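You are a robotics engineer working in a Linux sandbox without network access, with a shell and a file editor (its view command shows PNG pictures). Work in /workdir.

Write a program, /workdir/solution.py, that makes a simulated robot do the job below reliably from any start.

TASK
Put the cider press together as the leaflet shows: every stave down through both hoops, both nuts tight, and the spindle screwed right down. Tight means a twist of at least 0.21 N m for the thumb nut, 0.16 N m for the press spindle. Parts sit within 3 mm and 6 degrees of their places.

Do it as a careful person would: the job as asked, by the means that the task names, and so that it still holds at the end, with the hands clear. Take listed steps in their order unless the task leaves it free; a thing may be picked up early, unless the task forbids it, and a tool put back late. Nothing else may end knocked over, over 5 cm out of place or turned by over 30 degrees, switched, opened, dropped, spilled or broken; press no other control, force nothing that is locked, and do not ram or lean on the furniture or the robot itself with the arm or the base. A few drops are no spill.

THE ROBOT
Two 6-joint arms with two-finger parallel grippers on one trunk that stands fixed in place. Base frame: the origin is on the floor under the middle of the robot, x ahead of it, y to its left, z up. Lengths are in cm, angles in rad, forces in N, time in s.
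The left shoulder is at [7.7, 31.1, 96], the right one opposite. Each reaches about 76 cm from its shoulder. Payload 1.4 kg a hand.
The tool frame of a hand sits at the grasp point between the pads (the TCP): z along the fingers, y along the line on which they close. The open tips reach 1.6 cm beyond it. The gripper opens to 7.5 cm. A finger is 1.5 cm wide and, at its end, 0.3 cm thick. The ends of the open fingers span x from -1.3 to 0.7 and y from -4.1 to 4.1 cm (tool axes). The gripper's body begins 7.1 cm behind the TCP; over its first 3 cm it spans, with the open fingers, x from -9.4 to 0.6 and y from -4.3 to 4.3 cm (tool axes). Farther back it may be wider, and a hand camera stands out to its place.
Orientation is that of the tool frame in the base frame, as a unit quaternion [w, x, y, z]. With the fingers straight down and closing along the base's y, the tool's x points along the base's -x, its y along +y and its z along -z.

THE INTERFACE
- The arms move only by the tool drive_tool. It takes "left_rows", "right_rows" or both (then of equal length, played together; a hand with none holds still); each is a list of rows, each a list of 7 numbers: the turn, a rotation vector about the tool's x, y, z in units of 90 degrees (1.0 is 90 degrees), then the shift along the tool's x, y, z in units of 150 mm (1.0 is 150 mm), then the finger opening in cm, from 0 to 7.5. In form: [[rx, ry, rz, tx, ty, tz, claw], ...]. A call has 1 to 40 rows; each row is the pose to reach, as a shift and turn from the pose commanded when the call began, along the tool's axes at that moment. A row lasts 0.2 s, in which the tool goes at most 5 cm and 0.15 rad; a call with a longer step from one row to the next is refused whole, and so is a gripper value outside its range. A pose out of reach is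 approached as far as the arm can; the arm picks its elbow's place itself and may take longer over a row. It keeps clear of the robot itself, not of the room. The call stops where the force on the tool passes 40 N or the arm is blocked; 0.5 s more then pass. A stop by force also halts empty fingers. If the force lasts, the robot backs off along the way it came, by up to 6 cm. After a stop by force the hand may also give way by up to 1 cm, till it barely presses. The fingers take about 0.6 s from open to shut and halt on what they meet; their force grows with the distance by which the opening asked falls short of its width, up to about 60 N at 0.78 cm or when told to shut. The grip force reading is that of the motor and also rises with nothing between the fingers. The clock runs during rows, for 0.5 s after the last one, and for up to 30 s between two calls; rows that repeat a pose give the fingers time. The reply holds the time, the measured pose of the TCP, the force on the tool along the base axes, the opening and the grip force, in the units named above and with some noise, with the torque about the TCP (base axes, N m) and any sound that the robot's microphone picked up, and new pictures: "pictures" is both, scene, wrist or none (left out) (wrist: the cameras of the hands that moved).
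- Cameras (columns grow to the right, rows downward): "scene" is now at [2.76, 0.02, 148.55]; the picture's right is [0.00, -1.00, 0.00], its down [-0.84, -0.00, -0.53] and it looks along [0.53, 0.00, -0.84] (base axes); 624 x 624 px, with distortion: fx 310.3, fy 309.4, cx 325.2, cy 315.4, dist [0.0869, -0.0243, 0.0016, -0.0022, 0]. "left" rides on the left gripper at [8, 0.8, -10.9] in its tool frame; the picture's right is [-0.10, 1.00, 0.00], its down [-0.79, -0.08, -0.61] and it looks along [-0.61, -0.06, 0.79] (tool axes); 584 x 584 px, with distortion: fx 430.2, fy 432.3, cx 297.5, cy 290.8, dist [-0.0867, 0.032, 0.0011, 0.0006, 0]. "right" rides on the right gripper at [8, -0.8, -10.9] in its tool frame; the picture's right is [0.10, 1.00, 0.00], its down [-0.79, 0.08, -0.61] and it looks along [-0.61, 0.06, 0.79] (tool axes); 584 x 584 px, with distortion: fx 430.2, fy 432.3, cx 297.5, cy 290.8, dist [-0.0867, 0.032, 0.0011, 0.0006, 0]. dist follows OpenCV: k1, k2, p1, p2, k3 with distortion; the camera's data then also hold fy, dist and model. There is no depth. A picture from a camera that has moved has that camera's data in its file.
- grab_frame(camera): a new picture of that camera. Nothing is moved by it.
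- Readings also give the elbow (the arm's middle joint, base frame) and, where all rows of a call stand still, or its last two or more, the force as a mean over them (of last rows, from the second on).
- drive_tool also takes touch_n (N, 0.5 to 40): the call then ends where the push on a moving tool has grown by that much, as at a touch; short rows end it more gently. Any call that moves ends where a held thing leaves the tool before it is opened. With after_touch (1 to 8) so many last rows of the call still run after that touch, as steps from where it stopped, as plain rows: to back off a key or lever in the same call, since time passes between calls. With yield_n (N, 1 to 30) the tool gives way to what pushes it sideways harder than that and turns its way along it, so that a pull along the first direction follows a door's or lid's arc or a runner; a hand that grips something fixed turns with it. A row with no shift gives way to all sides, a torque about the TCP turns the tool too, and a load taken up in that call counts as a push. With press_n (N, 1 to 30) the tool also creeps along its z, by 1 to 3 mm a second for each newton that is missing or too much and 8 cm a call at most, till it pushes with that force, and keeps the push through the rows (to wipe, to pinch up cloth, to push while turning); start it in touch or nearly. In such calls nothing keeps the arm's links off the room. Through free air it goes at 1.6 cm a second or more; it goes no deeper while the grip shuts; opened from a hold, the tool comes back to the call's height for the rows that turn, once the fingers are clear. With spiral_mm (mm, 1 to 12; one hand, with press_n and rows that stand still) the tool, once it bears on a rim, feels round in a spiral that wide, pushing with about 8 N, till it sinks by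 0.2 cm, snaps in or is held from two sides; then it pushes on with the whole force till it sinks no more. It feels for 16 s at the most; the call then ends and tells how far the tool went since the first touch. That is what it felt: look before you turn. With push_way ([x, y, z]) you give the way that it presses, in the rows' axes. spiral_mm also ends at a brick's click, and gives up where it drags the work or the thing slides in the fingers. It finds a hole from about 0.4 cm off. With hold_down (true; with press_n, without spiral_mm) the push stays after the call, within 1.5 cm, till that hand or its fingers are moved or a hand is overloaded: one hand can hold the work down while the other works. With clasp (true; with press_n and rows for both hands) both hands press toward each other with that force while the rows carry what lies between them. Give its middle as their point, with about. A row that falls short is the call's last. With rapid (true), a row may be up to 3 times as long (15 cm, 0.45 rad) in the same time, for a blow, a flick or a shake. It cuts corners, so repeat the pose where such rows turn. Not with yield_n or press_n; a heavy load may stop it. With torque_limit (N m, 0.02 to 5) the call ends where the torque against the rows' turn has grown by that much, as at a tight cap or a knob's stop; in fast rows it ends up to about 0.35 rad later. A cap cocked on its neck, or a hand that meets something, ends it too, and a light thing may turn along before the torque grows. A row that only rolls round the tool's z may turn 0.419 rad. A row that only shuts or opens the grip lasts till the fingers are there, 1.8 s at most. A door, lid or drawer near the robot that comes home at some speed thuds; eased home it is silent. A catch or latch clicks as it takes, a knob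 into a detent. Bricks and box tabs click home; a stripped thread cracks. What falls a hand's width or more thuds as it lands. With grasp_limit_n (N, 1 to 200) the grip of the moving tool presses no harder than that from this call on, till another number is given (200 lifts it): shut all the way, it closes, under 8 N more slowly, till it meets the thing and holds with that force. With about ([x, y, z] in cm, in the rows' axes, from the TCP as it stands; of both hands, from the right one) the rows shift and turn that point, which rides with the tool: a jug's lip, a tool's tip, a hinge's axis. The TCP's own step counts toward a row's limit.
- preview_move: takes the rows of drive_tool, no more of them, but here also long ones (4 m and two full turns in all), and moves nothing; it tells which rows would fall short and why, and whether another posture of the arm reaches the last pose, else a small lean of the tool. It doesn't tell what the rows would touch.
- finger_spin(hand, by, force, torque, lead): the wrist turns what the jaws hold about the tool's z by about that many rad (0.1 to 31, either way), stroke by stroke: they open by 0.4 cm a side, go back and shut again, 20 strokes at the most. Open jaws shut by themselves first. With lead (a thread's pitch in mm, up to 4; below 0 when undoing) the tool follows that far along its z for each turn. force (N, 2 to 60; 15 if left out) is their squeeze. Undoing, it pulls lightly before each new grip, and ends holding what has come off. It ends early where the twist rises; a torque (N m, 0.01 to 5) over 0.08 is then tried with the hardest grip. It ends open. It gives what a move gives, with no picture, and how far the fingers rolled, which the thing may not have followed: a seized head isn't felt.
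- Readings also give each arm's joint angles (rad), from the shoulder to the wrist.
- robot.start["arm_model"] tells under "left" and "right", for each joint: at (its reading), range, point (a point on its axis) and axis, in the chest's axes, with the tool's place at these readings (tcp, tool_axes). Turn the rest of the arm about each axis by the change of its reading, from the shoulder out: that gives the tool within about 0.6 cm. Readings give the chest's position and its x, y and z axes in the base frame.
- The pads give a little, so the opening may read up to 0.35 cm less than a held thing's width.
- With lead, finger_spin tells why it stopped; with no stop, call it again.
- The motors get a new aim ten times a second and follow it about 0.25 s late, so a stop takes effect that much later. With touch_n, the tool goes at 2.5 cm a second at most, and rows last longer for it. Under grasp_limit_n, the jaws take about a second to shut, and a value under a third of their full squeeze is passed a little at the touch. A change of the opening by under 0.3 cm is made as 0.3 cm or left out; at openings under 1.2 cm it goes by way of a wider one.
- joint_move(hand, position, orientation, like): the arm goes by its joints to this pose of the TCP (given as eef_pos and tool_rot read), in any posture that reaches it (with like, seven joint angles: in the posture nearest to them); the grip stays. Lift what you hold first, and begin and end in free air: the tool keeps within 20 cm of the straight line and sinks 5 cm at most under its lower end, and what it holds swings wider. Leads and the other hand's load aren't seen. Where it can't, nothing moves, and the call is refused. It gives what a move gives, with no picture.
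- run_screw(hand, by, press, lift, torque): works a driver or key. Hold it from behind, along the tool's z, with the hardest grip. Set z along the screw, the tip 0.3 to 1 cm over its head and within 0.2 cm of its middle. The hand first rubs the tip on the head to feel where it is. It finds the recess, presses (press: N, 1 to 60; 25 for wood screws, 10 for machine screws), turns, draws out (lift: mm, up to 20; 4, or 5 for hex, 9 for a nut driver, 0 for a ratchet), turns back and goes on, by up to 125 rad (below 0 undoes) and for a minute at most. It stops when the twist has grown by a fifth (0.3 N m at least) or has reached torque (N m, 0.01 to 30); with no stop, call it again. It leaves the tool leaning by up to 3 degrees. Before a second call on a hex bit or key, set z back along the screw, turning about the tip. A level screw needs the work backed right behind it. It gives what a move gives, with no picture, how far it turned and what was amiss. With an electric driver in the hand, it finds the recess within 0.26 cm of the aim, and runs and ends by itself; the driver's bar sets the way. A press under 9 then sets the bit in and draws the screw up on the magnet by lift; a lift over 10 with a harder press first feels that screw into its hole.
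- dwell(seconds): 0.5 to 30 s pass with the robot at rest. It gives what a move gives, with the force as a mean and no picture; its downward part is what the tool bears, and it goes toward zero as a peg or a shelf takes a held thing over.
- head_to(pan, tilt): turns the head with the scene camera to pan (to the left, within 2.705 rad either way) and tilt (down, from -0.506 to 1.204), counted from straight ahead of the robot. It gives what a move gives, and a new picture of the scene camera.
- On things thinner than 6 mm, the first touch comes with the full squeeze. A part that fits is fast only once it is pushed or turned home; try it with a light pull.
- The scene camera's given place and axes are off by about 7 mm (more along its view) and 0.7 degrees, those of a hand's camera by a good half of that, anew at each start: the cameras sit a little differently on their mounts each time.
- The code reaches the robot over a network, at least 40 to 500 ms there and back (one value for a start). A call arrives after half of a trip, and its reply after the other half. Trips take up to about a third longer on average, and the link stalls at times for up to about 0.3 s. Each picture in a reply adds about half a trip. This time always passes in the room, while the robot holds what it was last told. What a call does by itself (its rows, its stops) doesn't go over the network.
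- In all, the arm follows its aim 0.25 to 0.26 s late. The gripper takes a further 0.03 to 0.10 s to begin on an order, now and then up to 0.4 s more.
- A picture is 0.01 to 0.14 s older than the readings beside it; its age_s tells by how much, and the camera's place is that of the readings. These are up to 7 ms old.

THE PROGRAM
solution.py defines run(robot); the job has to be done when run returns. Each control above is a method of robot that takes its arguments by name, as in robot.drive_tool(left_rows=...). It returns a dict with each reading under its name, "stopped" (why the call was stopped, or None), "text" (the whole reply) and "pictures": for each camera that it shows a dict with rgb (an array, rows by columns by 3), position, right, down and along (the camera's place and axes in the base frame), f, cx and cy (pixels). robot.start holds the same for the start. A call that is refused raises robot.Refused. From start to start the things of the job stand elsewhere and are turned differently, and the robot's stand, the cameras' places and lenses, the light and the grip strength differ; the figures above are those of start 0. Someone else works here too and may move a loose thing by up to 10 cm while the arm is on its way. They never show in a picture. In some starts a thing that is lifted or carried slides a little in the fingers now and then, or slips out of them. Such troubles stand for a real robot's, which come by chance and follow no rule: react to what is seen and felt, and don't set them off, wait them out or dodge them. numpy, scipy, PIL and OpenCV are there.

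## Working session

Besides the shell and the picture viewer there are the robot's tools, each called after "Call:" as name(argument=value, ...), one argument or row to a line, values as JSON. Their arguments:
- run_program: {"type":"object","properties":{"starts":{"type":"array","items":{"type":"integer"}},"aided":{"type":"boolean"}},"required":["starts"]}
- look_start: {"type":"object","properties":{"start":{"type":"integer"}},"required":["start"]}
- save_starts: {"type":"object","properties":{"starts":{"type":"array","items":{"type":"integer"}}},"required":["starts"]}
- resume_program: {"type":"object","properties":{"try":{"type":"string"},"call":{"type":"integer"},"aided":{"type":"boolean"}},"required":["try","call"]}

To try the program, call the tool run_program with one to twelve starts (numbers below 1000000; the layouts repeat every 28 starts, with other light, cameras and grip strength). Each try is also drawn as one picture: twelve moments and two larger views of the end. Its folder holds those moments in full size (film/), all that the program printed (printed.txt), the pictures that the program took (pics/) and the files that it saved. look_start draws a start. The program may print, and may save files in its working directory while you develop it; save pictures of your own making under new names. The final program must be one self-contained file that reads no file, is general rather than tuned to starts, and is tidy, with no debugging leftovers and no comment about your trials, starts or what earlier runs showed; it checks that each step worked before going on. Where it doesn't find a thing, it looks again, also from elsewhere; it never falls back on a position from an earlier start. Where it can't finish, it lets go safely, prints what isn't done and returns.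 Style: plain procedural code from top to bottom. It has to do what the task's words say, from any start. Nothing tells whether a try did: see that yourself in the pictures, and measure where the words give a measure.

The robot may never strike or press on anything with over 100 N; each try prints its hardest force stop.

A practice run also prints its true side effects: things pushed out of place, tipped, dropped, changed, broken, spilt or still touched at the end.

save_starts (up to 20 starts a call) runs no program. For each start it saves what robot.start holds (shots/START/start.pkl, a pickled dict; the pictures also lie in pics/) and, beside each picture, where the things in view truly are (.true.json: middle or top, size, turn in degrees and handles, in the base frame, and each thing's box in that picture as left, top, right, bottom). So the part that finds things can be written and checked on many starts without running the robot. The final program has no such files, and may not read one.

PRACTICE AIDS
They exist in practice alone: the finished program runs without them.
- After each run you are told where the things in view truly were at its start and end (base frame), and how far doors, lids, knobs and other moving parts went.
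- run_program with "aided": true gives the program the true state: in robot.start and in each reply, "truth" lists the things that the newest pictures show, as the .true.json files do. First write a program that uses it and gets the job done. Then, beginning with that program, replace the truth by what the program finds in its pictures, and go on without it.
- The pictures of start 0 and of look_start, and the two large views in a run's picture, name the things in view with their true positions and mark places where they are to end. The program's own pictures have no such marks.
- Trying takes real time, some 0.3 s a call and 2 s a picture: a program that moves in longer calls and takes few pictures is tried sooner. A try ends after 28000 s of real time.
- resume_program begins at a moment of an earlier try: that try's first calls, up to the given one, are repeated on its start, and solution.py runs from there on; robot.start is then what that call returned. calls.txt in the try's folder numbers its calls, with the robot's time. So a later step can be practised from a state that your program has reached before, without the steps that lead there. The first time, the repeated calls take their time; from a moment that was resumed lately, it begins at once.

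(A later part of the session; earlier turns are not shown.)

View /workdir/v/b.png

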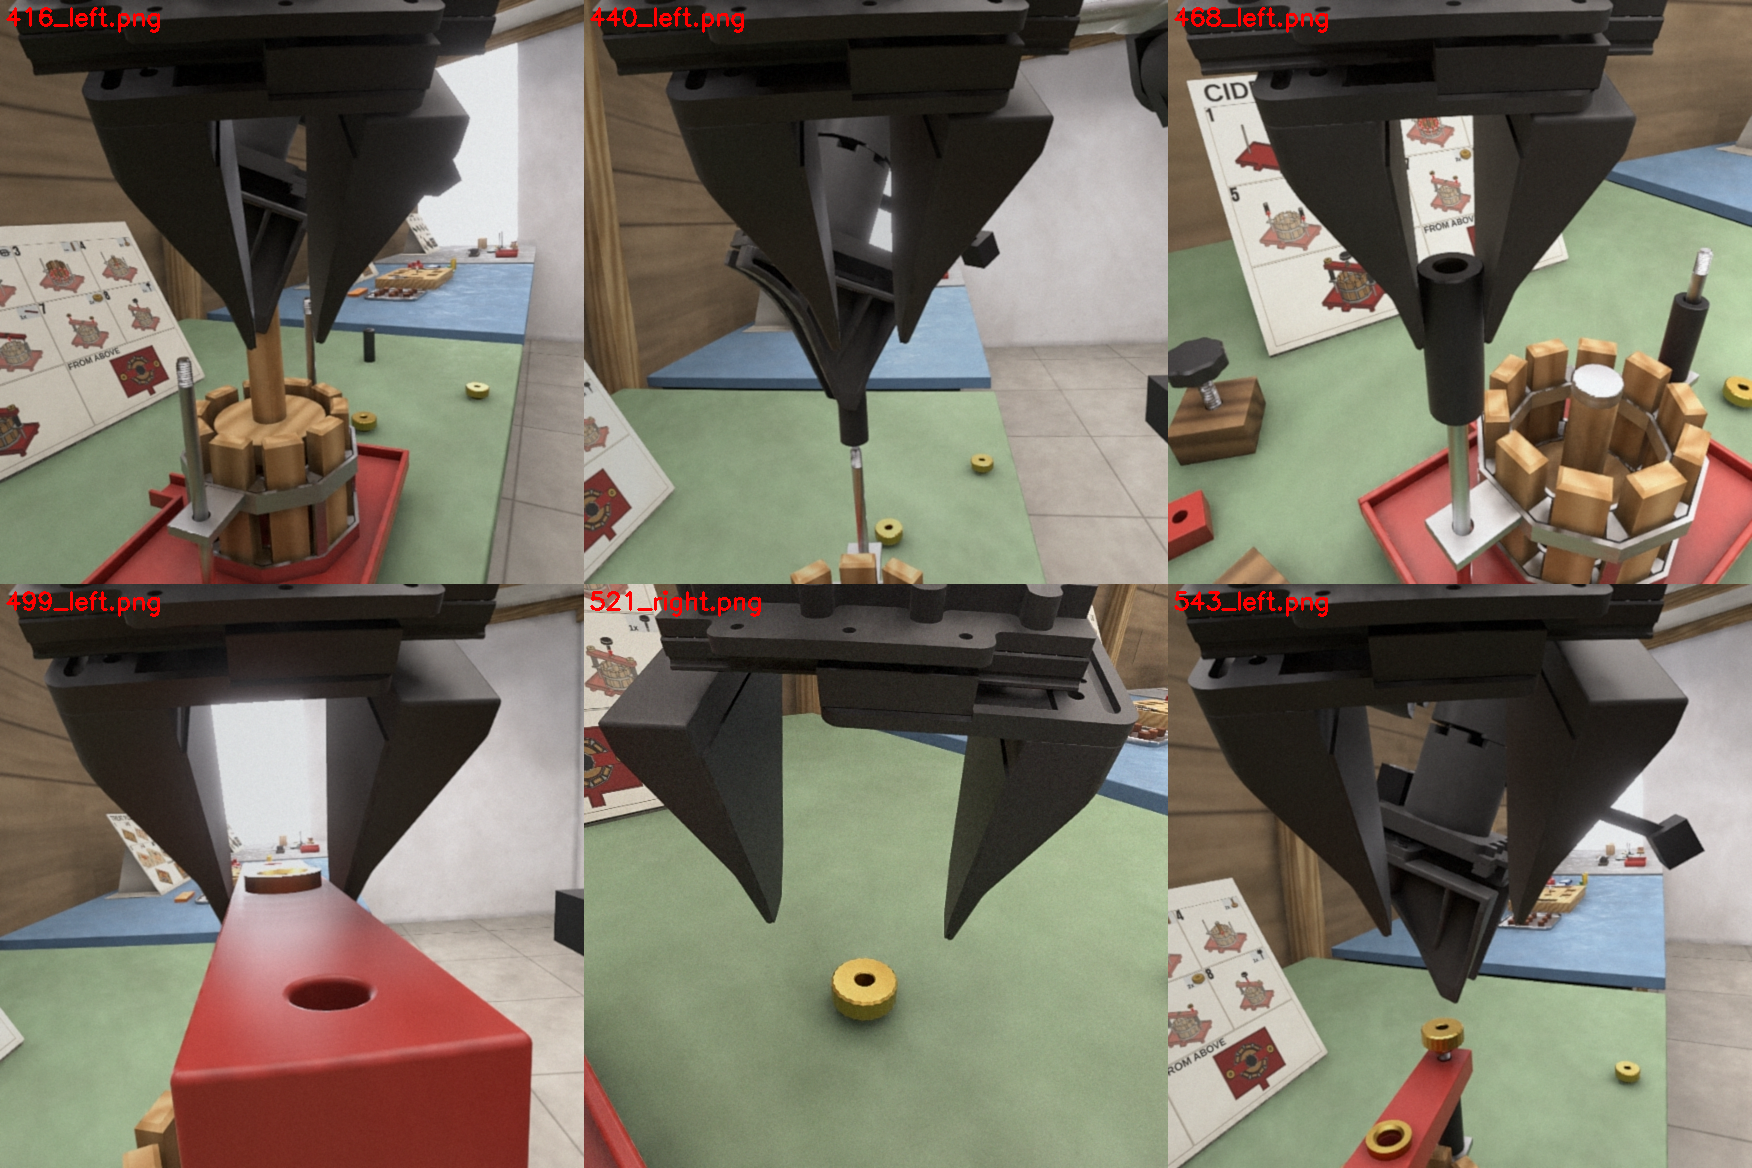

